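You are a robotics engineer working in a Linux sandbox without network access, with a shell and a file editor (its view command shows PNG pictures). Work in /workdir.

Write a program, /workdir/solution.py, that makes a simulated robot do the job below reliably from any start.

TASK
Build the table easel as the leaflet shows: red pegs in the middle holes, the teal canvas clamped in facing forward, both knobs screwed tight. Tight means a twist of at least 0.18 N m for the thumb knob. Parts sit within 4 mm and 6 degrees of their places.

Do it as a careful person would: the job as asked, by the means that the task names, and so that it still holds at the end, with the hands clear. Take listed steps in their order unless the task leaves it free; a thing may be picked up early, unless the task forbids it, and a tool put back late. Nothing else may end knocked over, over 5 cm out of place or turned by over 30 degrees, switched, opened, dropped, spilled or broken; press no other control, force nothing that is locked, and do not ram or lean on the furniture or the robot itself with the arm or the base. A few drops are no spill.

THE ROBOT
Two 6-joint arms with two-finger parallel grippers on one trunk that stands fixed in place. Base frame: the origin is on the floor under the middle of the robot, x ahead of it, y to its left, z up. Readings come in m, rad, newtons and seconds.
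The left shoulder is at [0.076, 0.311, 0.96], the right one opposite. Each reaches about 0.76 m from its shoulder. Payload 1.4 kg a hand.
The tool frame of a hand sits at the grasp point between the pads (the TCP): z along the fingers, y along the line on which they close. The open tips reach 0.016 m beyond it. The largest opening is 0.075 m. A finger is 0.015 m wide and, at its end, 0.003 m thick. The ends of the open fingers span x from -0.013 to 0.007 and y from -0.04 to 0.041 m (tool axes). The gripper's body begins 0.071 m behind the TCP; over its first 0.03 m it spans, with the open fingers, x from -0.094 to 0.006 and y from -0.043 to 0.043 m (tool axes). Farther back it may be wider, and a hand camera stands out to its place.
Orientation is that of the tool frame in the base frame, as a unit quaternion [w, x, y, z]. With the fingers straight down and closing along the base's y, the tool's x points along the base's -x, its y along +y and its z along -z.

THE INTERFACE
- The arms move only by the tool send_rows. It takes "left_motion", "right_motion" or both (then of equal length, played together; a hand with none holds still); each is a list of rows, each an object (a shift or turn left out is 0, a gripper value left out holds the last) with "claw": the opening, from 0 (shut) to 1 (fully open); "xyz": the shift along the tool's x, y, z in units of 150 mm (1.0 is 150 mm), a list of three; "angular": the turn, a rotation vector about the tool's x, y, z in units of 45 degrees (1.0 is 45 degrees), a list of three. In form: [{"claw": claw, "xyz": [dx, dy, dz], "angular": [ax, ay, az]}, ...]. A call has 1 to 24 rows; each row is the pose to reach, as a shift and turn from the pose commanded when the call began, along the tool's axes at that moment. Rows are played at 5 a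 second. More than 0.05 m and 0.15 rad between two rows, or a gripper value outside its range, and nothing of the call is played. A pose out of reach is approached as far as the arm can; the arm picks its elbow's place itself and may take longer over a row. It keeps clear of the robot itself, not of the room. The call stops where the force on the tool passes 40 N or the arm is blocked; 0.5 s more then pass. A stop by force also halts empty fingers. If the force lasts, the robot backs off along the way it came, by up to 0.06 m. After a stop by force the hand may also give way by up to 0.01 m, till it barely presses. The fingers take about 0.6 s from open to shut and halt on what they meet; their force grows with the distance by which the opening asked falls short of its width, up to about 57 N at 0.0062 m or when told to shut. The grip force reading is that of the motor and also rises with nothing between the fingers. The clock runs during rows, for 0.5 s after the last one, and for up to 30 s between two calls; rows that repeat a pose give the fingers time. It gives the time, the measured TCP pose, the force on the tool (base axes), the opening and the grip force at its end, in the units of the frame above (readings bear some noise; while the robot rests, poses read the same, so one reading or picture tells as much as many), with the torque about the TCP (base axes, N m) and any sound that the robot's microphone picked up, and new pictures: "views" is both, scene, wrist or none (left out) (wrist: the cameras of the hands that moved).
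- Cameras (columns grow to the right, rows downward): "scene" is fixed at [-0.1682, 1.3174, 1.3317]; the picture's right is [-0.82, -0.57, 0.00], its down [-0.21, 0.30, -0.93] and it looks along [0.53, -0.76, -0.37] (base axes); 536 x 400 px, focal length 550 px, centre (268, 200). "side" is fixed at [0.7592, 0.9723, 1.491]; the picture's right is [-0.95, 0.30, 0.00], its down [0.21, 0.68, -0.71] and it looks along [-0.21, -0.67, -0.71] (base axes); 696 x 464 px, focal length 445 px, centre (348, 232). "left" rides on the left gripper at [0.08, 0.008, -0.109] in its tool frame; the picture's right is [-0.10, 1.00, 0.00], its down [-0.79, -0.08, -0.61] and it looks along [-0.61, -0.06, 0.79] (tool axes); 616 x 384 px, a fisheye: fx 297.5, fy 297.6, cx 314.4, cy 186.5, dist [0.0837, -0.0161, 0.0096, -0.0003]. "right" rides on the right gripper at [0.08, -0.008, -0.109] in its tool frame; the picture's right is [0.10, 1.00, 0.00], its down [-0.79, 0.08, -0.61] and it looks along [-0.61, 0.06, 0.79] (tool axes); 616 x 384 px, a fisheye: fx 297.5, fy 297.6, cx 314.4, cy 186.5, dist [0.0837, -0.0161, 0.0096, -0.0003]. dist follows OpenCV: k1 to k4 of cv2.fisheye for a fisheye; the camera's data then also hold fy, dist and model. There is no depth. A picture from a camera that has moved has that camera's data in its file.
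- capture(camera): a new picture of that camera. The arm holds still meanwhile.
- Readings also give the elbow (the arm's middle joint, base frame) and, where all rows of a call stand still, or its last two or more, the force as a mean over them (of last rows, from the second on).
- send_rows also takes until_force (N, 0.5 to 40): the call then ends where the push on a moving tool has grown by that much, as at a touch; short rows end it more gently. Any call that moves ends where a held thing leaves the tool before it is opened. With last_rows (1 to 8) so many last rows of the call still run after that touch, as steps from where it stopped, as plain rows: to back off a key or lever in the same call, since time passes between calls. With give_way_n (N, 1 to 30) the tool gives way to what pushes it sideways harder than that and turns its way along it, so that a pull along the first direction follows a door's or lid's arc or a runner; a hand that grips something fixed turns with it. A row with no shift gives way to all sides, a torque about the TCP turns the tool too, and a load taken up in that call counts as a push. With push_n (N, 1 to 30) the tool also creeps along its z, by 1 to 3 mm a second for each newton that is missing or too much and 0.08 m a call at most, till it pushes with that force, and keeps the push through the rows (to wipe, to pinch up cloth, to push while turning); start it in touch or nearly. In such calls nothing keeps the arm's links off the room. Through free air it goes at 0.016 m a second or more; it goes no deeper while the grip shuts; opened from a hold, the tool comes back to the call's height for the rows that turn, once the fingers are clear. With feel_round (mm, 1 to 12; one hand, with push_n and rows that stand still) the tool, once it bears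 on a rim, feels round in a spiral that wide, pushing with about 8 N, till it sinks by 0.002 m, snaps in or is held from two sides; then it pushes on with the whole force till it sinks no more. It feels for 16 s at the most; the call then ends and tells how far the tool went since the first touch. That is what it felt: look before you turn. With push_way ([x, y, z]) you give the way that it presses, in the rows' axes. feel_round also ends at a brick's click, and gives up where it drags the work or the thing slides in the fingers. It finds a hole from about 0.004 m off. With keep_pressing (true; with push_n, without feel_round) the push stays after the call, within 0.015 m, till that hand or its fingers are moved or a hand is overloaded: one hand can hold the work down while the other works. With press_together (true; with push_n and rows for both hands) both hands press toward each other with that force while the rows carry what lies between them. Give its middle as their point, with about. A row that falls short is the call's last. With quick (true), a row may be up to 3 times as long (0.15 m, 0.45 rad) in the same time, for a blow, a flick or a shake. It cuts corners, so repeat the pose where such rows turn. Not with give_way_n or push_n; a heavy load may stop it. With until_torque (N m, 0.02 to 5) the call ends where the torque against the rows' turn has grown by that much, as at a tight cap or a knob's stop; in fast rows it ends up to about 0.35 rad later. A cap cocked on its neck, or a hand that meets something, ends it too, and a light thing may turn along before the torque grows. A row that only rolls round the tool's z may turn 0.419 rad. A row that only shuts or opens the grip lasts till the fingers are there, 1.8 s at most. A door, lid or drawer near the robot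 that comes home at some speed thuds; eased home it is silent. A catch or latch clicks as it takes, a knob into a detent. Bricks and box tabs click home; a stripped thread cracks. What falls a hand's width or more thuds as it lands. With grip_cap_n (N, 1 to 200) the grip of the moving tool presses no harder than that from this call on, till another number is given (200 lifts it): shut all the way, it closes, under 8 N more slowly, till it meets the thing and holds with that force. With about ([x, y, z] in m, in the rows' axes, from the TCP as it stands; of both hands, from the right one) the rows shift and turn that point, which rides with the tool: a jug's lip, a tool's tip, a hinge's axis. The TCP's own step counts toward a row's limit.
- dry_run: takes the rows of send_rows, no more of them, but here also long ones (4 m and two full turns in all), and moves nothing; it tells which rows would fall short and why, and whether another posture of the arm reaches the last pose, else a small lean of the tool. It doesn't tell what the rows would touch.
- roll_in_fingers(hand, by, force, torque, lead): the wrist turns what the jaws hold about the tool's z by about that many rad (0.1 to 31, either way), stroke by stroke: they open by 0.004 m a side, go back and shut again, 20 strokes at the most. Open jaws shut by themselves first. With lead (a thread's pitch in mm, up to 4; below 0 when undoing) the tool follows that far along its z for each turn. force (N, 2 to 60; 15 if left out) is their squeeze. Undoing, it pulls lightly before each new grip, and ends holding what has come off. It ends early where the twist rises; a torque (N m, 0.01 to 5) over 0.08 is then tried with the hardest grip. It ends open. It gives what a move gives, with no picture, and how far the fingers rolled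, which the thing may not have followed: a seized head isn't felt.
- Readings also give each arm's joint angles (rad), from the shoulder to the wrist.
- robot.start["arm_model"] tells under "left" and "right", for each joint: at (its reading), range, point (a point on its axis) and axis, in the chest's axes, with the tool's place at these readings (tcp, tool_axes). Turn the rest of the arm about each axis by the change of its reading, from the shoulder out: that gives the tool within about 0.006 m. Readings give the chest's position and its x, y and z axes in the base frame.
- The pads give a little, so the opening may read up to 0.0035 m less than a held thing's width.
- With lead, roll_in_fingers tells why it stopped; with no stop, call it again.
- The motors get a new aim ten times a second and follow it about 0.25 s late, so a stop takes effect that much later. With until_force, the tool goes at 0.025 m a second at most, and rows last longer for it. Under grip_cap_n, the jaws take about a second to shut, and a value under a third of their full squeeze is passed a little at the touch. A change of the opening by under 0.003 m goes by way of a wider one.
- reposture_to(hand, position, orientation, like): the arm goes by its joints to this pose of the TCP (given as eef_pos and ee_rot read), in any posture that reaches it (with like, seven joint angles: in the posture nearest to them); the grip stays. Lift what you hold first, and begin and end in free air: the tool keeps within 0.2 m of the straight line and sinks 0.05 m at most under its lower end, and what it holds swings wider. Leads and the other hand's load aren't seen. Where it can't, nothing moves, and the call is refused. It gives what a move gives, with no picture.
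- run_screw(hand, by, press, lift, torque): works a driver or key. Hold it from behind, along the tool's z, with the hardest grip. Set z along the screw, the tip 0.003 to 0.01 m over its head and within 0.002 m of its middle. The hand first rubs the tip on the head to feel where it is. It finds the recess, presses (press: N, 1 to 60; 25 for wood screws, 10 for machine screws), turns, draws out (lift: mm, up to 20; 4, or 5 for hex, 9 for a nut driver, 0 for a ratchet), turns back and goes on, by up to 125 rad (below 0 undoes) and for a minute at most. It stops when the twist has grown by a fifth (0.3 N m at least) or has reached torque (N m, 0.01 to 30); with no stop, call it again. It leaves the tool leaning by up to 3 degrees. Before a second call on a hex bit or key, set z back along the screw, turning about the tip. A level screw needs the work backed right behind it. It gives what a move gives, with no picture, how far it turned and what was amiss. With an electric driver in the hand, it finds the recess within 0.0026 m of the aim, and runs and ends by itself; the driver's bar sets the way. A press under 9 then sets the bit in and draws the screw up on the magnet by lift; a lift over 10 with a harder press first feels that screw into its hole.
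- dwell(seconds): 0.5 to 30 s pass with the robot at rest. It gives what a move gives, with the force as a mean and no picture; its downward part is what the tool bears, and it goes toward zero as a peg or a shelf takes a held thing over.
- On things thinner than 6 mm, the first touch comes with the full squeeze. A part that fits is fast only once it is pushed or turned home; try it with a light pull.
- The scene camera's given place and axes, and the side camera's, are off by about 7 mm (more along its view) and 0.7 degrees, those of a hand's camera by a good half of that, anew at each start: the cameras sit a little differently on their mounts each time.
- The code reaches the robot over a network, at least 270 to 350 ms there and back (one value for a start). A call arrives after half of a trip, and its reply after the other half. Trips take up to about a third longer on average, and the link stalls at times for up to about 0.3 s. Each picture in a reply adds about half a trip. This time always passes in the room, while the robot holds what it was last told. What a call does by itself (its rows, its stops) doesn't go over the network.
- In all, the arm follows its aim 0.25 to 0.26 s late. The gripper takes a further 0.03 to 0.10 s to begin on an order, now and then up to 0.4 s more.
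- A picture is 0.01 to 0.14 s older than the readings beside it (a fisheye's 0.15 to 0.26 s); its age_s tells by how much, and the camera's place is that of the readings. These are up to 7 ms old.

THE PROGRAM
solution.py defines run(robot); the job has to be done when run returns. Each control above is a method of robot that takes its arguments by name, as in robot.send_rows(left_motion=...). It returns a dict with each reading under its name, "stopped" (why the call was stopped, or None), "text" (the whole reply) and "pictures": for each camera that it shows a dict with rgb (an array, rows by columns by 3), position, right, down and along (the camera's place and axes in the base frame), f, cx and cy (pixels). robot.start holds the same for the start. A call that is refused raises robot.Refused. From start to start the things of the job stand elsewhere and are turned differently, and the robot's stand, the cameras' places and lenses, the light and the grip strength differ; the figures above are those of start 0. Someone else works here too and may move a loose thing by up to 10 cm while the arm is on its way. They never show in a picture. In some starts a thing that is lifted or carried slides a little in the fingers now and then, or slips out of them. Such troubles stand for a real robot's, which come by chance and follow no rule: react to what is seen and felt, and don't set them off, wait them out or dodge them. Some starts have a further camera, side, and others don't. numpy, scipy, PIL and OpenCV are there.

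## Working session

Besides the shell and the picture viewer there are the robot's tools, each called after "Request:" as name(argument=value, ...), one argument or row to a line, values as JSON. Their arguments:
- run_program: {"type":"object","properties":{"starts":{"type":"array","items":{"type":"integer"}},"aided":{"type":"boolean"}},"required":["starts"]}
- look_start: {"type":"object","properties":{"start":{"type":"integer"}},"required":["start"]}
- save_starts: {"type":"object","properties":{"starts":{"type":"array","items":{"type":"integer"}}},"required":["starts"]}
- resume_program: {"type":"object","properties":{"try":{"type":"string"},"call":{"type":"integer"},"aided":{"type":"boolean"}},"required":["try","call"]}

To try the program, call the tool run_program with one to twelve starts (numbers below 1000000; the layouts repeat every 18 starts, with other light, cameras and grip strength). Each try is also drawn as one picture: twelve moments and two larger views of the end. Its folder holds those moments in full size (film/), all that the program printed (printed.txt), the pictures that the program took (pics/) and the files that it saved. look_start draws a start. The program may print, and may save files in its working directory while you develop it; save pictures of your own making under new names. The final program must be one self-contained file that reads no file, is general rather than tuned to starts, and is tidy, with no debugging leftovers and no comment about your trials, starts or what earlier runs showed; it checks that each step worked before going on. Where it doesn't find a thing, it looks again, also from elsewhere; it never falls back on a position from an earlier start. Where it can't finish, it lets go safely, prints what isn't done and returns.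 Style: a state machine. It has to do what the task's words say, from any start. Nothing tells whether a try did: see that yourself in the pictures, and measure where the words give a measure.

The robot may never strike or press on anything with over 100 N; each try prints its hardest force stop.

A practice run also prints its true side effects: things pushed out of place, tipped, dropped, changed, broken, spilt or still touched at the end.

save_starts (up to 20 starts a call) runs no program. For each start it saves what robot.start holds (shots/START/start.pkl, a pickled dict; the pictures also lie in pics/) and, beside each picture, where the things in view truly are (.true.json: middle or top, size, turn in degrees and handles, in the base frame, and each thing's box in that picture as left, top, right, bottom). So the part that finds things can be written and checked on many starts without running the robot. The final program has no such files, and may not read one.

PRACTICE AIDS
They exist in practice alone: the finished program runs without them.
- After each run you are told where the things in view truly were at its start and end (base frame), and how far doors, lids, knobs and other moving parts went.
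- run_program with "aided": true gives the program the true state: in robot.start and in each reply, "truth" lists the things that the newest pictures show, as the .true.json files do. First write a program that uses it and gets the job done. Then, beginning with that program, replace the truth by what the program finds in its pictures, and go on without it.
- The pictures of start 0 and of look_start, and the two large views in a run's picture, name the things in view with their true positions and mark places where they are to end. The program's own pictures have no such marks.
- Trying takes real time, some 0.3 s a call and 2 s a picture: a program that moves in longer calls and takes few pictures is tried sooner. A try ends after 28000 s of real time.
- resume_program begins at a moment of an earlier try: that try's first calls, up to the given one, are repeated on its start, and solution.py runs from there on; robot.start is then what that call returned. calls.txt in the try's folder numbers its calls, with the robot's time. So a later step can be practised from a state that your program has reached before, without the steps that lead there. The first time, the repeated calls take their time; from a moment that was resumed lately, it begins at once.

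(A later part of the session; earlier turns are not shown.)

Request:
run_program(
  starts=[0,6,9,11,16,17,25,32],
  aided=true,
)

```text
start 0: the program ran to its end; ended at 282 s after 94 calls; force stops 0; side effects: easel knob0 is still touched; easel knob0 does not stay where it was left; picture: runs/019_start0/film.png
truly, at the start (base frame, m): easel foot middle [0.528, 0.221, 0.769], turned -94.0 degrees; easel upright middle [0.54, 0.376, 0.747], turned -94.0 degrees; stop peg middle [0.74, 0.046, 0.747], turned 112.0 degrees; palette cup middle [0.427, -0.079, 0.754], turned -113.0 degrees; easel upright middle [0.528, 0.442, 0.747], turned -86.0 degrees; stop peg middle [0.578, -0.293, 0.747], turned -1.0 degrees; palette cup middle [0.568, 0.0, 0.754], turned 176.0 degrees; easel ledge middle [0.55, 0.585, 0.75], turned 143.0 degrees; teal canvas middle [0.665, -0.018, 0.797], turned -90.0 degrees; canvas clamp middle [0.452, 0.021, 0.748], turned 167.0 degrees; head rail middle [0.47, -0.166, 0.746], turned 153.0 degrees; thumb knob middle [0.742, -0.078, 0.75], turned 180.0 degrees; thumb knob middle [0.509, -0.267, 0.75], turned -110.0 degrees; peg block middle [0.612, -0.175, 0.753], turned -90.0 degrees; canvas block middle [0.665, -0.018, 0.753], turned -90.0 degrees
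truly, at the end (base frame, m): easel foot middle [0.528, 0.221, 0.769], turned -94.0 degrees; easel upright middle [0.54, 0.376, 0.747], turned -94.0 degrees; stop peg middle [0.74, 0.046, 0.747], turned 112.0 degrees; palette cup middle [0.386, -0.078, 0.754], turned -113.0 degrees; easel upright middle [0.528, 0.442, 0.747], turned -86.0 degrees; palette cup middle [0.539, -0.031, 0.758], turned 166.0 degrees; easel ledge middle [0.55, 0.585, 0.75], turned 143.0 degrees; teal canvas middle [0.664, -0.019, 0.797], turned -91.0 degrees; canvas clamp middle [0.451, 0.022, 0.749], turned 168.0 degrees; head rail middle [0.473, -0.158, 0.746], turned 147.0 degrees; thumb knob middle [0.723, -0.096, 0.756], turned 115.0 degrees; thumb knob middle [0.503, -0.266, 0.75], turned -104.0 degrees; canvas block middle [0.664, -0.019, 0.753], turned -91.0 degrees; peg block middle [0.612, -0.175, 0.753], turned -90.0 degrees
missing []
canvas block r 616 f 3.5 back 0 tilt 69 way [-35.0, 0.0] seen [0.0, 0.0] tilt 0 call 26
clamp r 473 f 2.0 back 0 tilt 45 way [-9.0, 34.0] seen [-0.0, -1.0] tilt 0 call 37
rail r 615 f 5.0 back 0 tilt 48 way [-35.0, 0.0] seen [-0.0, 1.0] tilt 0 call 47
cup r 521 f 5.0 back 0 tilt 45 way [-35.0, 0.0] seen [0.0, 0.0] tilt 0 call 56
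cup r 581 f 2.0 back 0 tilt 45 way [-22.0, -27.0] seen [-0.0, -0.0] tilt 55 call 65
knob r 438 f 5.0 back 0 tilt 45 way [-32.0, 15.0] seen [4.0, -5.0] tilt 0 call 76
knob r 707 f 2.0 back 4 tilt 60 way [-22.0, -27.0] seen [0.0, 0.0] tilt 124 call 85

start 6: the program ran to its end; ended at 290 s after 93 calls; force stops 0; side effects: none; picture: runs/019_start6/film.png
truly, at the start (base frame, m): easel foot middle [0.475, 0.273, 0.769], turned -80.0 degrees; easel upright middle [0.434, 0.465, 0.747], turned -90.0 degrees; stop peg middle [0.449, -0.073, 0.747], turned 104.0 degrees; palette cup middle [0.324, 0.083, 0.754], turned 100.0 degrees; easel upright middle [0.423, 0.523, 0.747], turned -88.0 degrees; stop peg middle [0.533, -0.186, 0.764], turned -121.0 degrees; palette cup middle [0.322, -0.014, 0.754], turned 160.0 degrees; easel ledge middle [0.447, 0.616, 0.75], turned -15.0 degrees; teal canvas middle [0.565, 0.032, 0.797], turned -90.0 degrees; canvas clamp middle [0.463, 0.028, 0.748], turned 82.0 degrees; head rail middle [0.307, 0.268, 0.746], turned -99.0 degrees; thumb knob middle [0.39, 0.023, 0.75], turned -82.0 degrees; thumb knob middle [0.696, 0.12, 0.75], turned -61.0 degrees; peg block middle [0.545, -0.166, 0.753], turned -121.0 degrees; canvas block middle [0.565, 0.032, 0.753], turned -90.0 degrees
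truly, at the end (base frame, m): easel foot middle [0.475, 0.273, 0.769], turned -80.0 degrees; easel upright middle [0.434, 0.465, 0.747], turned -90.0 degrees; stop peg middle [0.449, -0.073, 0.747], turned 104.0 degrees; palette cup middle [0.288, 0.089, 0.758], turned 134.0 degrees; easel upright middle [0.423, 0.523, 0.747], turned -88.0 degrees; stop peg middle [0.533, -0.186, 0.764], turned -121.0 degrees; palette cup middle [0.288, -0.019, 0.754], turned 170.0 degrees; easel ledge middle [0.447, 0.616, 0.75], turned -15.0 degrees; teal canvas middle [0.563, 0.029, 0.797], turned -91.0 degrees; canvas clamp middle [0.463, 0.028, 0.749], turned 82.0 degrees; head rail middle [0.309, 0.268, 0.746], turned -100.0 degrees; thumb knob middle [0.371, 0.028, 0.754], turned -105.0 degrees; thumb knob middle [0.689, 0.137, 0.754], turned 12.0 degrees; canvas block middle [0.563, 0.029, 0.753], turned -90.0 degrees; peg block middle [0.545, -0.166, 0.753], turned -121.0 degrees
missing ['peg block']
canvas block r 542 f 2.0 back 0 tilt 60 way [-32.0, -15.0] seen [0.0, 0.0] tilt 0 call 26
clamp r 521 f 2.0 back 0 tilt 45 way [-32.0, -15.0] seen [-0.0, -0.0] tilt 0 call 37
rail r 614 f 5.0 back 0 tilt 48 way [-22.0, 27.0] seen [1.0, -1.0] tilt 0 call 46
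cup r 457 f 2.0 back 0 tilt 48 way [-35.0, 0.0] seen [0.0, 0.0] tilt 72 call 55
cup r 380 f 2.0 back 0 tilt 48 way [-35.0, 0.0] seen [0.0, 0.0] tilt 0 call 64
knob r 656 f 5.0 back 0 tilt 51 way [-35.0, 0.0] seen [-0.0, 0.0] tilt 90 call 73
knob r 457 f 5.0 back 0 tilt 45 way [-35.0, 0.0] seen [0.0, -0.0] tilt 90 call 83

start 9: the program ran to its end; ended at 252 s after 87 calls; force stops 0; side effects: none; picture: runs/019_start9/film.png
truly, at the start (base frame, m): easel foot middle [0.531, 0.166, 0.769], turned -81.0 degrees; easel upright middle [0.543, 0.355, 0.747], turned -88.0 degrees; stop peg middle [0.507, -0.145, 0.747], turned 89.0 degrees; palette cup middle [0.424, -0.167, 0.754], turned -118.0 degrees; easel upright middle [0.554, 0.438, 0.747], turned -91.0 degrees; stop peg middle [0.501, -0.277, 0.747], turned -90.0 degrees; palette cup middle [0.725, -0.262, 0.754], turned 57.0 degrees; easel ledge middle [0.541, 0.555, 0.75], turned 15.0 degrees; teal canvas middle [0.636, -0.075, 0.797], turned -96.0 degrees; canvas clamp middle [0.474, -0.047, 0.749], turned -5.0 degrees; head rail middle [0.461, -0.106, 0.746], turned 0.0 degrees; thumb knob middle [0.563, -0.288, 0.75], turned -9.0 degrees; thumb knob middle [0.725, 0.026, 0.75], turned -164.0 degrees
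truly, at the end (base frame, m): easel foot middle [0.531, 0.166, 0.769], turned -81.0 degrees; easel upright middle [0.543, 0.355, 0.747], turned -88.0 degrees; stop peg middle [0.506, -0.146, 0.747], turned 89.0 degrees; palette cup middle [0.376, -0.162, 0.758], turned -104.0 degrees; easel upright middle [0.554, 0.438, 0.747], turned -91.0 degrees; stop peg middle [0.501, -0.277, 0.747], turned -90.0 degrees; palette cup middle [0.7, -0.295, 0.758], turned -23.0 degrees; easel ledge middle [0.541, 0.555, 0.75], turned 15.0 degrees; teal canvas middle [0.635, -0.075, 0.797], turned -96.0 degrees; canvas clamp middle [0.474, -0.047, 0.749], turned -5.0 degrees; head rail middle [0.461, -0.106, 0.746], turned 0.0 degrees; thumb knob middle [0.535, -0.299, 0.75], turned -12.0 degrees; thumb knob middle [0.727, 0.027, 0.75], turned -157.0 degrees; peg block middle [0.612, -0.225, 0.753], turned -90.0 degrees; canvas block middle [0.635, -0.075, 0.753], turned -96.0 degrees
missing []
canvas block r 577 f 3.5 back 0 tilt 60 way [-35.0, 0.0] seen [-1.0, 0.0] tilt 0 call 26
clamp r 485 f 3.5 back 0 tilt 48 way [-35.0, 0.0] seen [0.0, 1.0] tilt 0 call 36
cup r 673 f 5.0 back 0 tilt 51 way [-35.0, 0.0] seen [0.0, -0.0] tilt 51 call 46
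cup r 586 f 5.0 back 0 tilt 45 way [-35.0, 0.0] seen [-0.0, 0.0] tilt 55 call 55
knob r 707 f 3.5 back 0 tilt 51 way [-35.0, 0.0] seen [1.0, 2.0] tilt 0 call 66
knob r 504 f 5.0 back 0 tilt 57 way [-32.0, -15.0] seen [-27.0, -12.0] tilt 0 call 76

start 11: the program ran to its end; ended at 271 s after 93 calls; force stops 0; side effects: none; picture: runs/019_start11/film.png
truly, at the start (base frame, m): easel foot middle [0.522, 0.256, 0.769], turned -174.0 degrees; easel upright middle [0.479, 0.406, 0.747], turned -91.0 degrees; stop peg middle [0.539, -0.129, 0.764], turned 15.0 degrees; palette cup middle [0.389, -0.198, 0.754], turned -30.0 degrees; easel upright middle [0.477, 0.463, 0.747], turned -93.0 degrees; stop peg middle [0.68, -0.282, 0.747], turned 25.0 degrees; palette cup middle [0.7, -0.174, 0.754], turned 164.0 degrees; easel ledge middle [0.489, 0.573, 0.75], turned 158.0 degrees; teal canvas middle [0.622, 0.014, 0.797], turned -90.0 degrees; canvas clamp middle [0.506, 0.028, 0.748], turned 112.0 degrees; head rail middle [0.718, -0.05, 0.746], turned -80.0 degrees; thumb knob middle [0.387, 0.048, 0.75], turned 88.0 degrees; thumb knob middle [0.393, -0.071, 0.75], turned 109.0 degrees; peg block middle [0.561, -0.149, 0.753], turned -85.0 degrees; canvas block middle [0.622, 0.014, 0.753], turned -90.0 degrees
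truly, at the end (base frame, m): easel foot middle [0.522, 0.256, 0.769], turned -174.0 degrees; easel upright middle [0.479, 0.406, 0.747], turned -91.0 degrees; stop peg middle [0.523, -0.13, 0.747], turned 94.0 degrees; palette cup middle [0.355, -0.16, 0.758], turned -23.0 degrees; easel upright middle [0.477, 0.463, 0.747], turned -93.0 degrees; stop peg middle [0.68, -0.282, 0.747], turned 25.0 degrees; palette cup middle [0.678, -0.174, 0.754], turned 174.0 degrees; easel ledge middle [0.489, 0.573, 0.75], turned 158.0 degrees; teal canvas middle [0.62, 0.014, 0.797], turned -91.0 degrees; canvas clamp middle [0.501, 0.031, 0.749], turned 110.0 degrees; head rail middle [0.716, -0.051, 0.746], turned -80.0 degrees; thumb knob middle [0.378, 0.045, 0.752], turned 87.0 degrees; thumb knob middle [0.384, -0.07, 0.752], turned 108.0 degrees; canvas block middle [0.62, 0.014, 0.753], turned -91.0 degrees; peg block middle [0.561, -0.149, 0.753], turned -85.0 degrees
missing []
canvas block r 599 f 3.5 back 0 tilt 60 way [-32.0, 15.0] seen [-2.0, 1.0] tilt 0 call 26
clamp r 554 f 3.5 back 0 tilt 45 way [-35.0, 0.0] seen [1.0, -0.0] tilt 0 call 36
rail r 702 f 2.0 back 0 tilt 57 way [-32.0, -15.0] seen [-1.0, -1.0] tilt 0 call 45
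cup r 655 f 3.5 back 0 tilt 51 way [-35.0, 0.0] seen [0.0, -0.0] tilt 0 call 55
cup r 598 f 2.0 back 0 tilt 45 way [-22.0, 27.0] seen [-0.0, -0.0] tilt 54 call 64
knob r 502 f 2.0 back 0 tilt 45 way [-35.0, 0.0] seen [0.0, 0.0] tilt 42 call 75
knob r 418 f 2.0 back 4 tilt 45 way [-35.0, 0.0] seen [-0.0, -0.0] tilt 42 call 84

start 16: the program ran to its end; ended at 280 s after 97 calls; force stops 0; side effects: none; picture: runs/019_start16/film.png
truly, at the start (base frame, m): easel foot middle [0.499, 0.296, 0.769], turned 94.0 degrees; easel upright middle [0.448, 0.467, 0.747], turned -90.0 degrees; stop peg middle [0.465, -0.037, 0.747], turned -71.0 degrees; palette cup middle [0.385, -0.15, 0.754], turned -1.0 degrees; easel upright middle [0.444, 0.506, 0.747], turned -90.0 degrees; palette cup middle [0.62, -0.207, 0.754], turned -109.0 degrees; easel ledge middle [0.41, 0.567, 0.75], turned -2.0 degrees; teal canvas middle [0.571, 0.044, 0.797], turned -89.0 degrees; canvas clamp middle [0.36, 0.089, 0.748], turned -40.0 degrees; head rail middle [0.355, -0.02, 0.746], turned 0.0 degrees; thumb knob middle [0.739, 0.071, 0.75], turned 157.0 degrees; thumb knob middle [0.498, 0.02, 0.75], turned 160.0 degrees; canvas block middle [0.571, 0.044, 0.753], turned -89.0 degrees; peg block middle [0.512, -0.125, 0.753], turned -90.0 degrees
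truly, at the end (base frame, m): easel foot middle [0.499, 0.296, 0.769], turned 94.0 degrees; easel upright middle [0.448, 0.467, 0.747], turned -90.0 degrees; stop peg middle [0.465, -0.037, 0.747], turned -71.0 degrees; palette cup middle [0.343, -0.147, 0.754], turned 1.0 degrees; easel upright middle [0.444, 0.506, 0.747], turned -90.0 degrees; stop peg middle [0.574, -0.079, 0.747], turned 77.0 degrees; palette cup middle [0.61, -0.165, 0.759], turned 7.0 degrees; easel ledge middle [0.41, 0.567, 0.75], turned -2.0 degrees; teal canvas middle [0.568, 0.047, 0.797], turned -90.0 degrees; canvas clamp middle [0.36, 0.089, 0.749], turned -40.0 degrees; head rail middle [0.354, -0.024, 0.746], turned 0.0 degrees; thumb knob middle [0.741, 0.073, 0.75], turned 157.0 degrees; thumb knob middle [0.478, 0.018, 0.754], turned 91.0 degrees; canvas block middle [0.569, 0.047, 0.753], turned -90.0 degrees; peg block middle [0.512, -0.125, 0.753], turned -90.0 degrees
missing []
canvas block r 565 f 3.5 back 0 tilt 69 way [-22.0, 27.0] seen [-2.0, 2.0] tilt 0 call 26
clamp r 483 f 2.0 back 0 tilt 48 way [-9.0, 34.0] seen [-1.0, -1.0] tilt 0 call 37
rail r 431 f 3.5 back 0 tilt 45 way [-9.0, -34.0] seen [-0.0, -2.0] tilt 0 call 46
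cup r 553 f 5.0 back 0 tilt 45 way [-35.0, 0.0] seen [0.0, -0.0] tilt 0 call 57
cup r 569 f 2.0 back 0 tilt 45 way [-35.0, 0.0] seen [-0.0, 0.0] tilt 54 call 66
knob r 543 f 2.0 back 4 tilt 45 way [-35.0, 0.0] seen [0.0, 0.0] tilt 90 call 77
knob r 711 f 5.0 back 4 tilt 51 way [-32.0, -15.0] seen [2.0, 2.0] tilt 0 call 86

start 17: the program ran to its end; ended at 298 s after 94 calls; force stops 1, the hardest at 40 N; side effects: none; picture: runs/019_start17/film.png
truly, at the start (base frame, m): easel foot middle [0.502, 0.199, 0.769], turned -86.0 degrees; easel upright middle [0.44, 0.357, 0.747], turned -94.0 degrees; stop peg middle [0.404, -0.183, 0.747], turned -130.0 degrees; palette cup middle [0.412, -0.255, 0.754], turned -6.0 degrees; easel upright middle [0.446, 0.407, 0.747], turned -91.0 degrees; stop peg middle [0.544, -0.309, 0.747], turned 95.0 degrees; palette cup middle [0.686, 0.005, 0.754], turned 58.0 degrees; easel ledge middle [0.458, 0.483, 0.75], turned -8.0 degrees; teal canvas middle [0.567, -0.032, 0.797], turned -92.0 degrees; canvas clamp middle [0.343, -0.01, 0.748], turned -72.0 degrees; head rail middle [0.429, -0.125, 0.746], turned -171.0 degrees; thumb knob middle [0.322, -0.165, 0.75], turned 15.0 degrees; thumb knob middle [0.667, -0.203, 0.75], turned -163.0 degrees; canvas block middle [0.567, -0.032, 0.753], turned -92.0 degrees; peg block middle [0.512, -0.225, 0.753], turned -90.0 degrees
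truly, at the end (base frame, m): easel foot middle [0.502, 0.199, 0.769], turned -86.0 degrees; easel upright middle [0.44, 0.357, 0.747], turned -94.0 degrees; stop peg middle [0.404, -0.183, 0.747], turned -130.0 degrees; palette cup middle [0.378, -0.256, 0.754], turned -5.0 degrees; easel upright middle [0.446, 0.407, 0.747], turned -91.0 degrees; stop peg middle [0.544, -0.309, 0.747], turned 95.0 degrees; palette cup middle [0.699, 0.042, 0.754], turned 51.0 degrees; easel ledge middle [0.458, 0.483, 0.75], turned -8.0 degrees; teal canvas middle [0.563, -0.037, 0.797], turned -93.0 degrees; canvas clamp middle [0.343, -0.01, 0.749], turned -72.0 degrees; head rail middle [0.425, -0.125, 0.746], turned -171.0 degrees; thumb knob middle [0.324, -0.164, 0.75], turned 41.0 degrees; thumb knob middle [0.667, -0.203, 0.75], turned -167.0 degrees; peg block middle [0.512, -0.225, 0.753], turned -90.0 degrees; canvas block middle [0.563, -0.037, 0.753], turned -93.0 degrees
missing []
canvas block r 519 f 3.5 back 0 tilt 63 way [-22.0, -27.0] seen [-1.0, -3.0] tilt 0 call 26
clamp r 413 f 2.0 back 0 tilt 45 way [-35.0, 0.0] seen [3.0, 0.0] tilt 0 call 36
rail r 558 f 2.0 back 0 tilt 45 way [-32.0, 15.0] seen [-3.0, -0.0] tilt 0 call 46
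cup r 654 f 3.5 back 0 tilt 48 way [-35.0, 0.0] seen [-0.0, -0.0] tilt 0 call 55
cup r 689 f 5.0 back 0 tilt 48 way [6.0, 34.0] seen [0.0, -0.0] tilt 0 call 64
TROUBLE the right arm was stopped: stopped in row 16 (right hand): the force on the tool passed its limit at 40 N (the readings are from after the stop); the commanded pose is now the measured one
knob r 608 f 5.0 back 4 tilt 45 way [-35.0, 0.0] seen [0.0, 1.0] tilt 0 call 73
knob r 531 f 3.5 back 0 tilt 48 way [-35.0, 0.0] seen [2.0, 0.0] tilt 0 call 83

start 25: the program ran to its end; ended at 274 s after 96 calls; force stops 0; side effects: none; picture: runs/019_start25/film.png
truly, at the start (base frame, m): easel foot middle [0.551, 0.231, 0.769], turned -88.0 degrees; easel upright middle [0.518, 0.41, 0.747], turned -93.0 degrees; stop peg middle [0.49, -0.225, 0.747], turned 61.0 degrees; palette cup middle [0.632, 0.017, 0.754], turned 143.0 degrees; easel upright middle [0.541, 0.466, 0.747], turned -91.0 degrees; stop peg middle [0.717, -0.195, 0.747], turned 2.0 degrees; palette cup middle [0.584, -0.274, 0.754], turned 101.0 degrees; easel ledge middle [0.521, 0.542, 0.75], turned -5.0 degrees; teal canvas middle [0.767, 0.116, 0.797], turned -102.0 degrees; canvas clamp middle [0.457, 0.032, 0.748], turned 2.0 degrees; head rail middle [0.506, -0.066, 0.746], turned -172.0 degrees; thumb knob middle [0.396, 0.117, 0.75], turned -61.0 degrees; thumb knob middle [0.462, -0.133, 0.75], turned 55.0 degrees; peg block middle [0.612, -0.175, 0.753], turned -90.0 degrees
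truly, at the end (base frame, m): easel foot middle [0.551, 0.231, 0.769], turned -88.0 degrees; easel upright middle [0.518, 0.41, 0.747], turned -93.0 degrees; stop peg middle [0.49, -0.225, 0.747], turned 61.0 degrees; palette cup middle [0.59, 0.022, 0.758], turned 171.0 degrees; easel upright middle [0.541, 0.466, 0.747], turned -91.0 degrees; stop peg middle [0.717, -0.195, 0.747], turned 2.0 degrees; palette cup middle [0.564, -0.273, 0.754], turned 92.0 degrees; easel ledge middle [0.521, 0.542, 0.75], turned -5.0 degrees; teal canvas middle [0.765, 0.116, 0.797], turned -103.0 degrees; canvas clamp middle [0.457, 0.032, 0.749], turned 2.0 degrees; head rail middle [0.489, -0.066, 0.746], turned -173.0 degrees; thumb knob middle [0.39, 0.122, 0.752], turned -76.0 degrees; thumb knob middle [0.465, -0.13, 0.75], turned 51.0 degrees; canvas block middle [0.764, 0.116, 0.753], turned -103.0 degrees; peg block middle [0.612, -0.175, 0.753], turned -90.0 degrees
missing []
canvas block r 710 f 5.0 back 0 tilt 63 way [-35.0, 0.0] seen [-0.0, -1.0] tilt 0 call 26
clamp r 475 f 2.0 back 0 tilt 45 way [-22.0, 27.0] seen [-0.0, 0.0] tilt 0 call 36
rail r 570 f 5.0 back 0 tilt 45 way [-35.0, 0.0] seen [-25.0, -2.0] tilt 0 call 45
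cup r 635 f 3.5 back 0 tilt 45 way [-35.0, 0.0] seen [-1.0, 1.0] tilt 53 call 54
cup r 519 f 3.5 back 0 tilt 48 way [-35.0, 0.0] seen [-18.0, -1.0] tilt 0 call 63
knob r 585 f 3.5 back 0 tilt 45 way [-35.0, 0.0] seen [4.0, 3.0] tilt 0 call 73
knob r 530 f 2.0 back 4 tilt 45 way [-22.0, 27.0] seen [0.0, -0.0] tilt 42 call 84

start 32: the program ran to its end; ended at 248 s after 83 calls; force stops 0; side effects: none; picture: runs/019_start32/film.png
truly, at the start (base frame, m): easel foot middle [0.538, 0.236, 0.769], turned -178.0 degrees; easel upright middle [0.531, 0.405, 0.747], turned -84.0 degrees; stop peg middle [0.474, -0.128, 0.764], turned -94.0 degrees; palette cup middle [0.396, -0.179, 0.754], turned 16.0 degrees; easel upright middle [0.544, 0.456, 0.747], turned -90.0 degrees; stop peg middle [0.641, -0.199, 0.747], turned 112.0 degrees; palette cup middle [0.615, -0.077, 0.754], turned -168.0 degrees; easel ledge middle [0.538, 0.558, 0.75], turned 165.0 degrees; teal canvas middle [0.756, 0.113, 0.797], turned -103.0 degrees; canvas clamp middle [0.45, 0.059, 0.749], turned 29.0 degrees; head rail middle [0.492, -0.043, 0.746], turned 0.0 degrees; thumb knob middle [0.416, -0.12, 0.75], turned -162.0 degrees; thumb knob middle [0.602, -0.011, 0.75], turned -7.0 degrees; peg block middle [0.472, -0.152, 0.753], turned -94.0 degrees
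truly, at the end (base frame, m): easel foot middle [0.538, 0.236, 0.769], turned -178.0 degrees; easel upright middle [0.531, 0.405, 0.747], turned -84.0 degrees; stop peg middle [0.474, -0.128, 0.764], turned -94.0 degrees; palette cup middle [0.396, -0.179, 0.754], turned 16.0 degrees; easel upright middle [0.544, 0.456, 0.747], turned -90.0 degrees; stop peg middle [0.641, -0.199, 0.747], turned 112.0 degrees; palette cup middle [0.58, -0.057, 0.754], turned -119.0 degrees; easel ledge middle [0.538, 0.558, 0.75], turned 165.0 degrees; teal canvas middle [0.752, 0.111, 0.798], turned -103.0 degrees; canvas clamp middle [0.449, 0.057, 0.749], turned 28.0 degrees; head rail middle [0.492, -0.043, 0.746], turned 0.0 degrees; thumb knob middle [0.416, -0.119, 0.75], turned -156.0 degrees; thumb knob middle [0.602, -0.019, 0.752], turned 16.0 degrees; peg block middle [0.472, -0.152, 0.753], turned -94.0 degrees; canvas block middle [0.756, 0.112, 0.753], turned -103.0 degrees
missing []
TROUBLE the left arm was stopped: stopped in row 12 (left hand): the arm was blocked (hand on something outside); the commanded pose is now the measured one
canvas block r 696 f 2.0 back 0 tilt 57 way [-35.0, 0.0] seen [3.0, -1.0] tilt 0 call 26
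clamp r 455 f 2.0 back 0 tilt 45 way [-9.0, -34.0] seen [-1.0, -1.0] tilt 0 call 34
rail r 494 f 3.5 back 0 tilt 48 way [-35.0, 0.0] seen [0.0, -0.0] tilt 0 call 43
cup r 593 f 5.0 back 0 tilt 45 way [-35.0, 0.0] seen [0.0, 0.0] tilt 59 call 53
knob r 612 f 5.0 back 4 tilt 54 way [-35.0, 0.0] seen [0.0, 0.0] tilt 42 call 62
knob r 548 f 2.0 back 0 tilt 48 way [-35.0, 0.0] seen [1.0, 1.0] tilt 0 call 71
```

```bash
cd /workdir && ls && wc -l src/*.py exp/*.py && cat b.sh && cat src/a_geom.py src/b_shapes.py
```

```text
b.sh
build.py
bundle.py
cad.py
cadp.py
dev.py
ed.py
exp
kin0.py
lg.py
mk_layouts.py
mock.py
pics
runs
shots
solution.py
src
start0
sv.py
t.py
t1.py
t10.py
t11.py
t12.py
t13.py
t14.py
t2.py
t3.py
t4.py
t5.py
t6.py
t7.py
t8.py
t9.py
tmp
truth.py
view.py
   161 src/a_geom.py
   151 src/b_shapes.py
   108 src/c_parts.py
   221 src/d_vision.py
   269 src/e_belief.py
   303 src/f_motion.py
    76 src/g_survey.py
   177 src/ga_finding.py
   286 src/h_plans.py
   175 src/i_stand.py
   169 src/j_hands.py
   143 src/k_fitting.py
    33 src/l_screwing.py
    74 exp/base.py
    49 exp/common.py
    49 exp/dev.py
    70 exp/e1.py
    11 exp/e10.py
    11 exp/e11.py
    74 exp/e12.py
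    44 exp/e13.py
    38 exp/e14.py
    19 exp/e2.py
    16 exp/e3.py
    15 exp/e4.py
    31 exp/e5.py
    55 exp/e6.py
    21 exp/e7.py
     7 exp/e8.py
     3 exp/e9.py
    22 exp/logger.py
  2881 total
#!/bin/bash
cd /workdir; python3 build.py src/*.py exp/logger.py exp/dev.py exp/base.py exp/$1.py
import functools
import itertools

import cv2
import numpy as np
from scipy import ndimage, sparse
from scipy.sparse.csgraph import dijkstra
from scipy.spatial import ConvexHull
from scipy.spatial.transform import Rotation

# ---------------------------------------------------------------- rigid motions

EX, EY, EZ = np.eye(3)
rad = np.radians


def vec(*values):
    return np.array(values, float)


def unit(v):
    return np.asarray(v, float) / (np.linalg.norm(v) + 1e-12)


def norm(v):
    return float(np.linalg.norm(v))


def wrap(angle):
    return (angle + np.pi) % (2 * np.pi) - np.pi


def rotation(vector):
    return cv2.Rodrigues(np.array(vector, float))[0]


def rotvec(R):
    return Rotation.from_matrix(R[:3, :3]).as_rotvec()


def pose(R=None, p=None):
    T = np.eye(4)
    if R is not None:
        T[:3, :3] = R
    if p is not None:
        T[:3, 3] = p
    return T


def shift(x, y, z):
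    return pose(p=(x, y, z))


def turn(axis, angle):
    return pose(rotation(unit(axis) * angle))


def inv(T):
    return pose(T[:3, :3].T, -T[:3, :3].T @ T[:3, 3])


def apply(T, points):
    return np.asarray(points, float) @ T[:3, :3].T + T[:3, 3]


def moved(T, offset):
    """The pose T, shifted along the base's axes."""
    return pose(T[:3, :3], T[:3, 3] + offset)


def flat(x, y, z, yaw):
    return shift(x, y, z) @ turn(EZ, yaw)


def yaw_of(T):
    return float(np.arctan2(T[1, 0], T[0, 0]))


def frame(p, z, y):
    """A pose at p with the given z axis and its y axis as near to y as can be."""
    z = unit(z)
    x = unit(np.cross(y, z))
    return pose(np.column_stack([x, np.cross(z, x), z]), p)


def apart(A, B):
    """Distance and angle between two poses."""
    return norm(A[:3, 3] - B[:3, 3]), norm(rotvec(A[:3, :3].T @ B[:3, :3]))


def blend(A, B, s):
    R = A[:3, :3] @ rotation(rotvec(A[:3, :3].T @ B[:3, :3]) * s)
    return pose(R, A[:3, 3] + s * (B[:3, 3] - A[:3, 3]))


# ---------------------------------------------------------------- the arms' kinematics

HANDS = ("left", "right")
SIDE = {"left": 1.0, "right": -1.0}
SHOULDER_Z, UPPER_ARM, FOREARM, WRIST_LINK = 0.96, 0.264, (0.245, 0.06), 0.074
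WRIST_IN_TOOL = vec(-0.044, 0.0, -0.1663)
JOINT_LOW = vec(-2.58, -1.535, 0.30, -1.535, -1.535, -2.059)
JOINT_HIGH = vec(2.58, 2.059, 3.054, 1.535, 1.535, 2.059)
TOOL_DOWN = np.diag([-1.0, 1.0, -1.0])


def arm_base(hand):
    return vec(0.06, 0.3 * SIDE[hand], SHOULDER_Z)


def axis_turns(axis, angles):
    """Rotation matrices about the x, y or z axis (0, 1, 2) for an array of angles."""
    R = np.zeros(np.shape(angles) + (3, 3))
    i, j = (axis + 1) % 3, (axis + 2) % 3
    R[..., axis, axis] = 1
    R[..., i, i] = R[..., j, j] = np.cos(angles)
    R[..., j, i], R[..., i, j] = np.sin(angles), -np.sin(angles)
    return R


def forward(hand, q, links=False):
    """The tool's pose at these joint angles (one set or many); with links, also the joints'
    places and axes."""
    steps = ((0, 0, 0), (0.02, 0, 0), (0, 0, UPPER_ARM), (FOREARM[0], 0, FOREARM[1]),
             (0, 0, -WRIST_LINK), (0, 0, 0))
    angles = q - vec(0, 0, np.pi / 2, np.pi / 2, 0, 0)
    R, p, places, ways = axis_turns(2, 0 * angles[..., 0]), arm_base(hand), [], []
    for k, (axis, step) in enumerate(zip((2, 1, 1, 1, 0, 2), steps)):
        p = p + R @ step
        places.append(p)
        ways.append(R[..., axis])
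        R = R @ axis_turns(axis, angles[..., k])
    T = np.zeros(R.shape[:-2] + (4, 4))
    T[..., :3, :3] = R @ TOOL_DOWN
    T[..., :3, 3], T[..., 3, 3] = p - T[..., :3, :3] @ WRIST_IN_TOOL, 1
    return (T, np.stack(places, -2), np.stack(ways, -2)) if links else T


def inverse(hand, T):
    """Joint angles for a tool pose (one or many), and how far the elbow is from stretched
    (below 0: out of reach)."""
    x, y, z = np.moveaxis(T[..., :3, :3] @ WRIST_IN_TOOL + T[..., :3, 3] - arm_base(hand), -1, 0)
    q0 = np.arctan2(y, x)
    M = axis_turns(2, -q0) @ T[..., :3, :3] @ TOOL_DOWN
    pitch = np.arctan2(M[..., 0, 2], M[..., 2, 2])
    q4 = -np.arcsin(np.clip(M[..., 1, 2], -1, 1))
    q5 = np.arctan2(M[..., 1, 0], M[..., 1, 1])
    r = np.hypot(x, y) - 0.02 + WRIST_LINK * np.sin(pitch)
    h = z + WRIST_LINK * np.cos(pitch)
    fore, kink = np.hypot(*FOREARM), np.arctan2(FOREARM[1], FOREARM[0])
    cos_bend = (r * r + h * h - UPPER_ARM ** 2 - fore ** 2) / (2 * UPPER_ARM * fore)
    bend = np.arccos(np.clip(cos_bend, -1, 1))
    q1 = np.arctan2(r, h) - np.arctan2(fore * np.sin(bend), UPPER_ARM + fore * np.cos(bend))
    q2 = bend + kink
    q = np.stack([q0, q1, q2, wrap(pitch - q1 - q2 + np.pi), q4, q5], -1)
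    return q, bend - np.maximum(cos_bend - 1, 0)


def joint_room(q):
    """How far the joints keep from their limits."""
    return np.minimum(q - JOINT_LOW, JOINT_HIGH - q).min(-1)
from a_geom import *

# ---------------------------------------------------------------- shapes: convex solids and their edges

EDGE_STEP = 0.0015


class Solid:
    """A convex solid given by its corners."""

    def __init__(self, corners):
        self.corners = np.array(corners, float)
        hull = ConvexHull(self.corners)
        _, first, face = np.unique(np.round(hull.equations, 5) + 0.0, axis=0,
                                   return_index=True, return_inverse=True)
        self.planes, face = hull.equations[first], face.ravel()
        self.middle = self.corners.mean(0)
        self.radius = np.linalg.norm(self.corners - self.middle, axis=1).max()
        self.edges = []
        for i, (simplex, neighbours) in enumerate(zip(hull.simplices, hull.neighbors)):
            for k, j in enumerate(neighbours):
                if j > i and face[i] != face[j]:
                    a, b = self.corners[np.delete(simplex, k)]
                    self.edges.append((a, b, self.planes[face[i], :3], self.planes[face[j], :3]))
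        self.wires = np.vstack([np.linspace(a, b, 2 + int(norm(b - a) / 0.02)) for a, b, _, _ in self.edges])

    def depth(self, points):
        """About how far the points lie outside (below 0: inside)."""
        return (points @ self.planes[:, :3].T + self.planes[:, 3]).max(-1)

    def hides(self, eye, points, grown):
        """Which points this solid, grown by so much, hides from the eye."""
        rays = points - eye
        length = np.linalg.norm(rays, axis=1)
        toward = self.middle - eye
        along = np.clip(rays @ toward / length, 0, length)
        near = np.flatnonzero(toward @ toward - 2 * along * (rays @ toward / length) + along ** 2
                              < (self.radius + 2 * abs(grown)) ** 2)
        hidden = np.zeros(len(points), bool)
        if len(near):
            start = self.planes[:, :3] @ eye + self.planes[:, 3] - grown
            slope = rays[near] @ self.planes[:, :3].T
            slope[np.abs(slope) < 1e-12] = 1e-12
            t = -start / slope
            enter = np.where(slope < 0, t, 0.0).max(1)
            hidden[near] = enter < np.minimum(np.where(slope > 0, t, 1.0).min(1), 1.0)
        return hidden


def box(x0, x1, y0, y1, z0, z1):
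    return np.array([(x, y, z) for x in (x0, x1) for y in (y0, y1) for z in (z0, z1)], float)


def slab(width, depth, z0, z1, x=0.0, y=0.0):
    return box(x - width / 2, x + width / 2, y - depth / 2, y + depth / 2, z0, z1)


def circle(radius, z, x=0.0, y=0.0, sides=20):
    a = np.arange(sides) * 2 * np.pi / sides
    radius = radius * 2 / (1 + np.cos(np.pi / sides))
    return np.column_stack([x + radius * np.cos(a), y + radius * np.sin(a), np.full(sides, z)])


def turned(*profile):
    """A solid of revolution about z from (radius, z) pairs."""
    return np.vstack([circle(r, z) for r, z in profile])


def oblong(width, depth, z, x=0.0, y=0.0):
    return np.array([(x + a * width / 2, y + b * depth / 2, z)
                     for a, b in ((-1, -1), (1, -1), (1, 1), (-1, 1))])


class Shape:
    """Convex solids, plus the rims of holes as (outline, normal of the face that they lie in).
    Edges below the level plain_above do not show in pictures."""

    def __init__(self, solids, rims=(), crease=rad(25), plain_above=-1.0):
        self.rims, self.plain_above = rims, plain_above
        self.solids = [Solid(corners) for corners in solids]
        self.corners = np.vstack([s.corners for s in self.solids])
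        self.middle = (self.corners.min(0) + self.corners.max(0)) / 2
        self.radius = np.linalg.norm(self.corners - self.middle, axis=1).max()
        lines = [(a, b, n1, n2, n1 @ n2 < np.cos(crease), False)
                 for s in self.solids for a, b, n1, n2 in s.edges]
        for outline, normal in rims:
            lines += [(a, b, normal, unit(outline.mean(0) - (a + b) / 2), True, True)
                      for a, b in zip(outline, np.roll(outline, -1, 0))]
        rows = []
        for a, b, n1, n2, sharp, rim in lines:
            n = max(1, int(round(norm(b - a) / EDGE_STEP)))
            for s in (np.arange(n) + 0.5) / n:
                rows.append(np.r_[a + s * (b - a), unit(b - a), n1, n2, sharp, rim, norm(b - a) / n])
        rows = np.array(rows)
        self.outer = np.ones(len(rows), bool)
        for face, other in ((rows[:, 6:9], rows[:, 9:12]), (rows[:, 9:12], rows[:, 6:9])):
            inward = face * (face * other).sum(1, keepdims=True) - other
            inward /= np.linalg.norm(inward, axis=1, keepdims=True) + 1e-9
            self.outer &= self.depth(rows[:, 0:3] + 2e-5 * face + 3e-4 * inward) > 0
        self.outer |= rows[:, 13] > 0
        rows = rows[self.outer]
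        self.points, self.tangents = rows[:, 0:3], rows[:, 3:6]
        self.normals = rows[:, 6:9], rows[:, 9:12]
        self.sharp, self.rim, self.spacing = rows[:, 12] > 0, rows[:, 13] > 0, rows[:, 14]
        self.lots = np.arange(len(rows)) * 0.6180339887 % 1.0
        self.probes = np.vstack([self.corners, self.points[~self.rim][::3]])
        self.half = self.corners.max(0) - self.middle

    def depth(self, points):
        return np.min([s.depth(points) for s in self.solids], axis=0)

    def gap(self, points, most):
        """How far the points lie outside the shape, up to most."""
        gaps = np.full(points.shape[:-1], most)
        near = (np.abs(points - self.middle) < self.half + most).all(-1)
        if near.any():
            gaps[near] = np.minimum(self.depth(points[near]), most)
        return gaps

    def hides(self, eye, points, grown=0.0):
        hidden = np.zeros(len(points), bool)
        for solid in self.solids:
            hidden |= solid.hides(eye, points, grown)
        return hidden

    def edges_seen_from(self, eye):
        """The edge samples that face the eye: their numbers, where they appear, the way out of
        the solid there, and whether they lie on its contour."""
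        first, second = self.normals
        a, b = (((eye - self.points) * n).sum(1, keepdims=True) for n in self.normals)
        contour = ((a > 0) != (b > 0))[:, 0] & ~self.rim
        k = np.flatnonzero((contour | self.sharp & (a > 0)[:, 0]) & (self.points[:, 2] > self.plain_above))
        first, second, a, b = first[k], second[k], a[k], b[k]
        outward = np.where(((a > 0) != (b > 0)), first * np.abs(b) + second * np.abs(a), first + second)
        outward /= np.linalg.norm(outward, axis=1, keepdims=True)
        return k, self.points[k], np.where(self.rim[k, None], second, outward), contour[k]


def shape_gap(moving, poses, still, T, most):
    """The gap, up to most, between a shape at each of many poses and another shape at T."""
    gaps = np.full(len(poses), most)
    poses = inv(T) @ poses
    R, p = poses[:, :3, :3], poses[:, :3, 3]
    offset = R @ moving.middle + p - still.middle
    near = (np.abs(offset) < still.half + np.abs(R) @ moving.half + most).all(1)
    near &= (np.abs(offset[:, None] @ R)[:, 0] < moving.half + still.half @ np.abs(R) + most).all(1)
    if near.any():
        R, p = R[near], p[near, None]
        gaps[near] = np.minimum(still.gap(moving.probes @ R.transpose(0, 2, 1) + p, most).min(1),
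                                moving.gap((still.probes - p) @ R, most).min(1))
    return gaps
```

```bash
cd /workdir && cat src/c_parts.py
```

```text
from b_shapes import *

# ---------------------------------------------------------------- the parts, in metres

TABLE_Z = 0.74
LEAN = rad(12)
POST_X = 0.05
POST_LENGTH, STUD_END, MIDDLE_HOLE = 0.2455, 0.267, 0.070
MORTISE_DEPTH = 0.0378
CUP_X = 0.106

# The top of the foot's cross bar, with z along the uprights and y to the back.
BAR = shift(0, -0.0132, 0.0548) @ turn(EX, -LEAN)
ON_SIDE = turn(EX, np.pi / 2)
BOTH = (-1, 1)

SHAPES = {
    "foot": Shape(
        [slab(0.028, 0.205, 0, 0.034, x=s * 0.099) for s in BOTH]
        + [slab(0.174, 0.030, 0.007, 0.027, y=0.0776), apply(BAR, slab(0.170, 0.038, -0.044, 0))],
        [(apply(BAR, oblong(0.0204, 0.0144, 0, s * POST_X)), BAR[:3, 2]) for s in BOTH]),
    "upright": Shape(
        [slab(0.020, 0.014, 0, 0.234),
         np.vstack([oblong(0.020, 0.014, 0.234), oblong(0.012, 0.0075, POST_LENGTH)]),
         turned((0.0026, POST_LENGTH), (0.0026, STUD_END - 0.003), (0.0008, STUD_END))],
        [(apply(shift(0, 0, MIDDLE_HOLE + k * 0.02) @ ON_SIDE, circle(0.0033, s * 0.007, sides=12)),
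          -s * EY) for s in BOTH for k in (-1, 0, 1)]),
    "peg": Shape([turned((0.007, 0), (0.007, 0.016)),
                  turned((0.0015, -0.02), (0.0029, -0.016), (0.0029, 0))]),
    "ledge": Shape(
        [slab(0.262, 0.058, 0, 0.014), slab(0.152, 0.005, 0.014, 0.020, y=-0.020)],
        [(oblong(0.0213, 0.015, 0.014, s * POST_X, 0.014), EZ) for s in BOTH]
        + [(circle(0.0165, 0.014, s * CUP_X, -0.001, 32), EZ) for s in BOTH]),
    "canvas": Shape([slab(0.152, 0.016, 0, 0.102)]),
    "clamp": Shape(
        [slab(0.140, 0.048, 0.004, 0.017), slab(0.140, 0.005, 0, 0.004, y=-0.0215)],
        [(oblong(0.021, 0.015, 0.017, s * POST_X, 0.009), EZ) for s in BOTH]),
    "rail": Shape([slab(0.140, 0.022, 0, 0.012)],
                  [(circle(0.0036, 0.012, s * POST_X, 0, 12), EZ) for s in BOTH]),
    "knob": Shape([turned((0.0078, 0), (0.0078, 0.005)),
                   turned((0.0136, 0.005), (0.0136, 0.018), (0.010, 0.020))]),
    "cup": Shape([turned((0.0135, 0), (0.0157, 0.003), (0.0157, 0.013)),
                  turned((0.019, 0.013), (0.019, 0.028))], plain_above=0.02),
    "peg block": Shape([slab(0.084, 0.032, 0, 0.026)]),
    "canvas block": Shape([slab(0.176, 0.060, 0, 0.026)]),
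    "leaflet": Shape([[(s * 0.21, y, z) for s in BOTH
                       for y, z in ((-0.0965, 0), (0.045, 0.265), (0.048, 0.263), (-0.093, 0))]]),
}

# How each part lies on the table, and the turns about its z axis that leave it the same.
LYING = {kind: np.eye(4) for kind in SHAPES}
LYING.update(upright=shift(0, 0, 0.007) @ ON_SIDE, peg=shift(0, 0, 0.007) @ ON_SIDE)
SYMMETRY = {"upright": 2, "rail": 2, "peg": 24, "knob": 24, "cup": 24}
SPINS = {kind: np.array([turn(EZ, 2 * np.pi * k / SYMMETRY.get(kind, 1))
                         for k in range(SYMMETRY.get(kind, 1))]) for kind in SHAPES}
ROUND = ("peg", "knob", "cup")


class Place:
    """Where a part belongs, in the foot's frame. It goes in along its own -z, and first meets
    the easel at the distance entry from there."""

    def __init__(self, kind, x, y, z, entry, turned_by=np.eye(4)):
        self.kind, self.entry = kind, entry
        self.local = BAR @ shift(x, y, z - MORTISE_DEPTH) @ turned_by
        self.body = None


def leaflet_steps():
    """The places in the leaflet's order, step by step."""
    shelf = MIDDLE_HOLE + 0.021
    return [[Place("upright", s * POST_X, 0, 0, MORTISE_DEPTH) for s in BOTH],
            [Place("peg", s * POST_X, -0.007, MIDDLE_HOLE, 0.020, ON_SIDE) for s in BOTH],
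            [Place("ledge", 0, -0.014, shelf - 0.014, STUD_END - shelf + 0.014)],
            [Place("canvas", 0, -0.016, shelf, 0.006)],
            [Place("clamp", 0, -0.009, shelf + 0.098, STUD_END - shelf - 0.098)],
            [Place("rail", 0, 0, POST_LENGTH, STUD_END - POST_LENGTH)],
            [Place("knob", s * POST_X, 0, POST_LENGTH + 0.012, STUD_END - POST_LENGTH - 0.012)
             for s in BOTH],
            [Place("cup", s * CUP_X, -0.015, shelf - 0.014, 0.014) for s in BOTH]]


# A finger by its cross-sections: level along the tool's z, thickness, back edge.
FINGER_LEVELS = ((0.0154, 0.0024, -0.0067), (-0.0117, 0.0073, -0.0266),
                 (-0.0494, 0.023, -0.075), (-0.062, 0.0231, -0.090))
FINGER_FRONT, FULL_OPENING = 0.006, 0.0749


def finger_shape(side):
    a, b, c, d = (np.array([(FINGER_FRONT, 0, z), (FINGER_FRONT, side * thick, z), (back, 0, z),
                            (back, side * 0.002, z)]) for z, thick, back in FINGER_LEVELS)
    return Shape([np.vstack([a, b]), np.vstack([b, c, d])], crease=np.pi)


FINGERS = {side: finger_shape(side) for side in BOTH}
PALM = Shape([box(-0.094, 0.007, -0.045, 0.045, -0.105, -0.067),
              turned((0.033, -0.20), (0.033, -0.105))[::2] + vec(-0.044, 0, 0)])
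CAMERA = Shape([np.vstack([box(0.073, 0.087, -0.024, 0.024, -0.128, -0.091),
                           box(0.062, 0.098, -0.024, 0.024, -0.116, -0.103)]),
                box(0.0, 0.07, -0.014, 0.014, -0.122, -0.102)])
TRUNK = Shape([box(-0.12, 0.155, -0.40, 0.40, 0.80, 0.95)])


@functools.cache
def jaws(opening):
    """Both fingers as one shape, at an opening in whole millimetres."""
    return Shape([solid.corners + s * opening / 2000 * EY
                  for s in BOTH for solid in FINGERS[s].solids], crease=np.pi)
```

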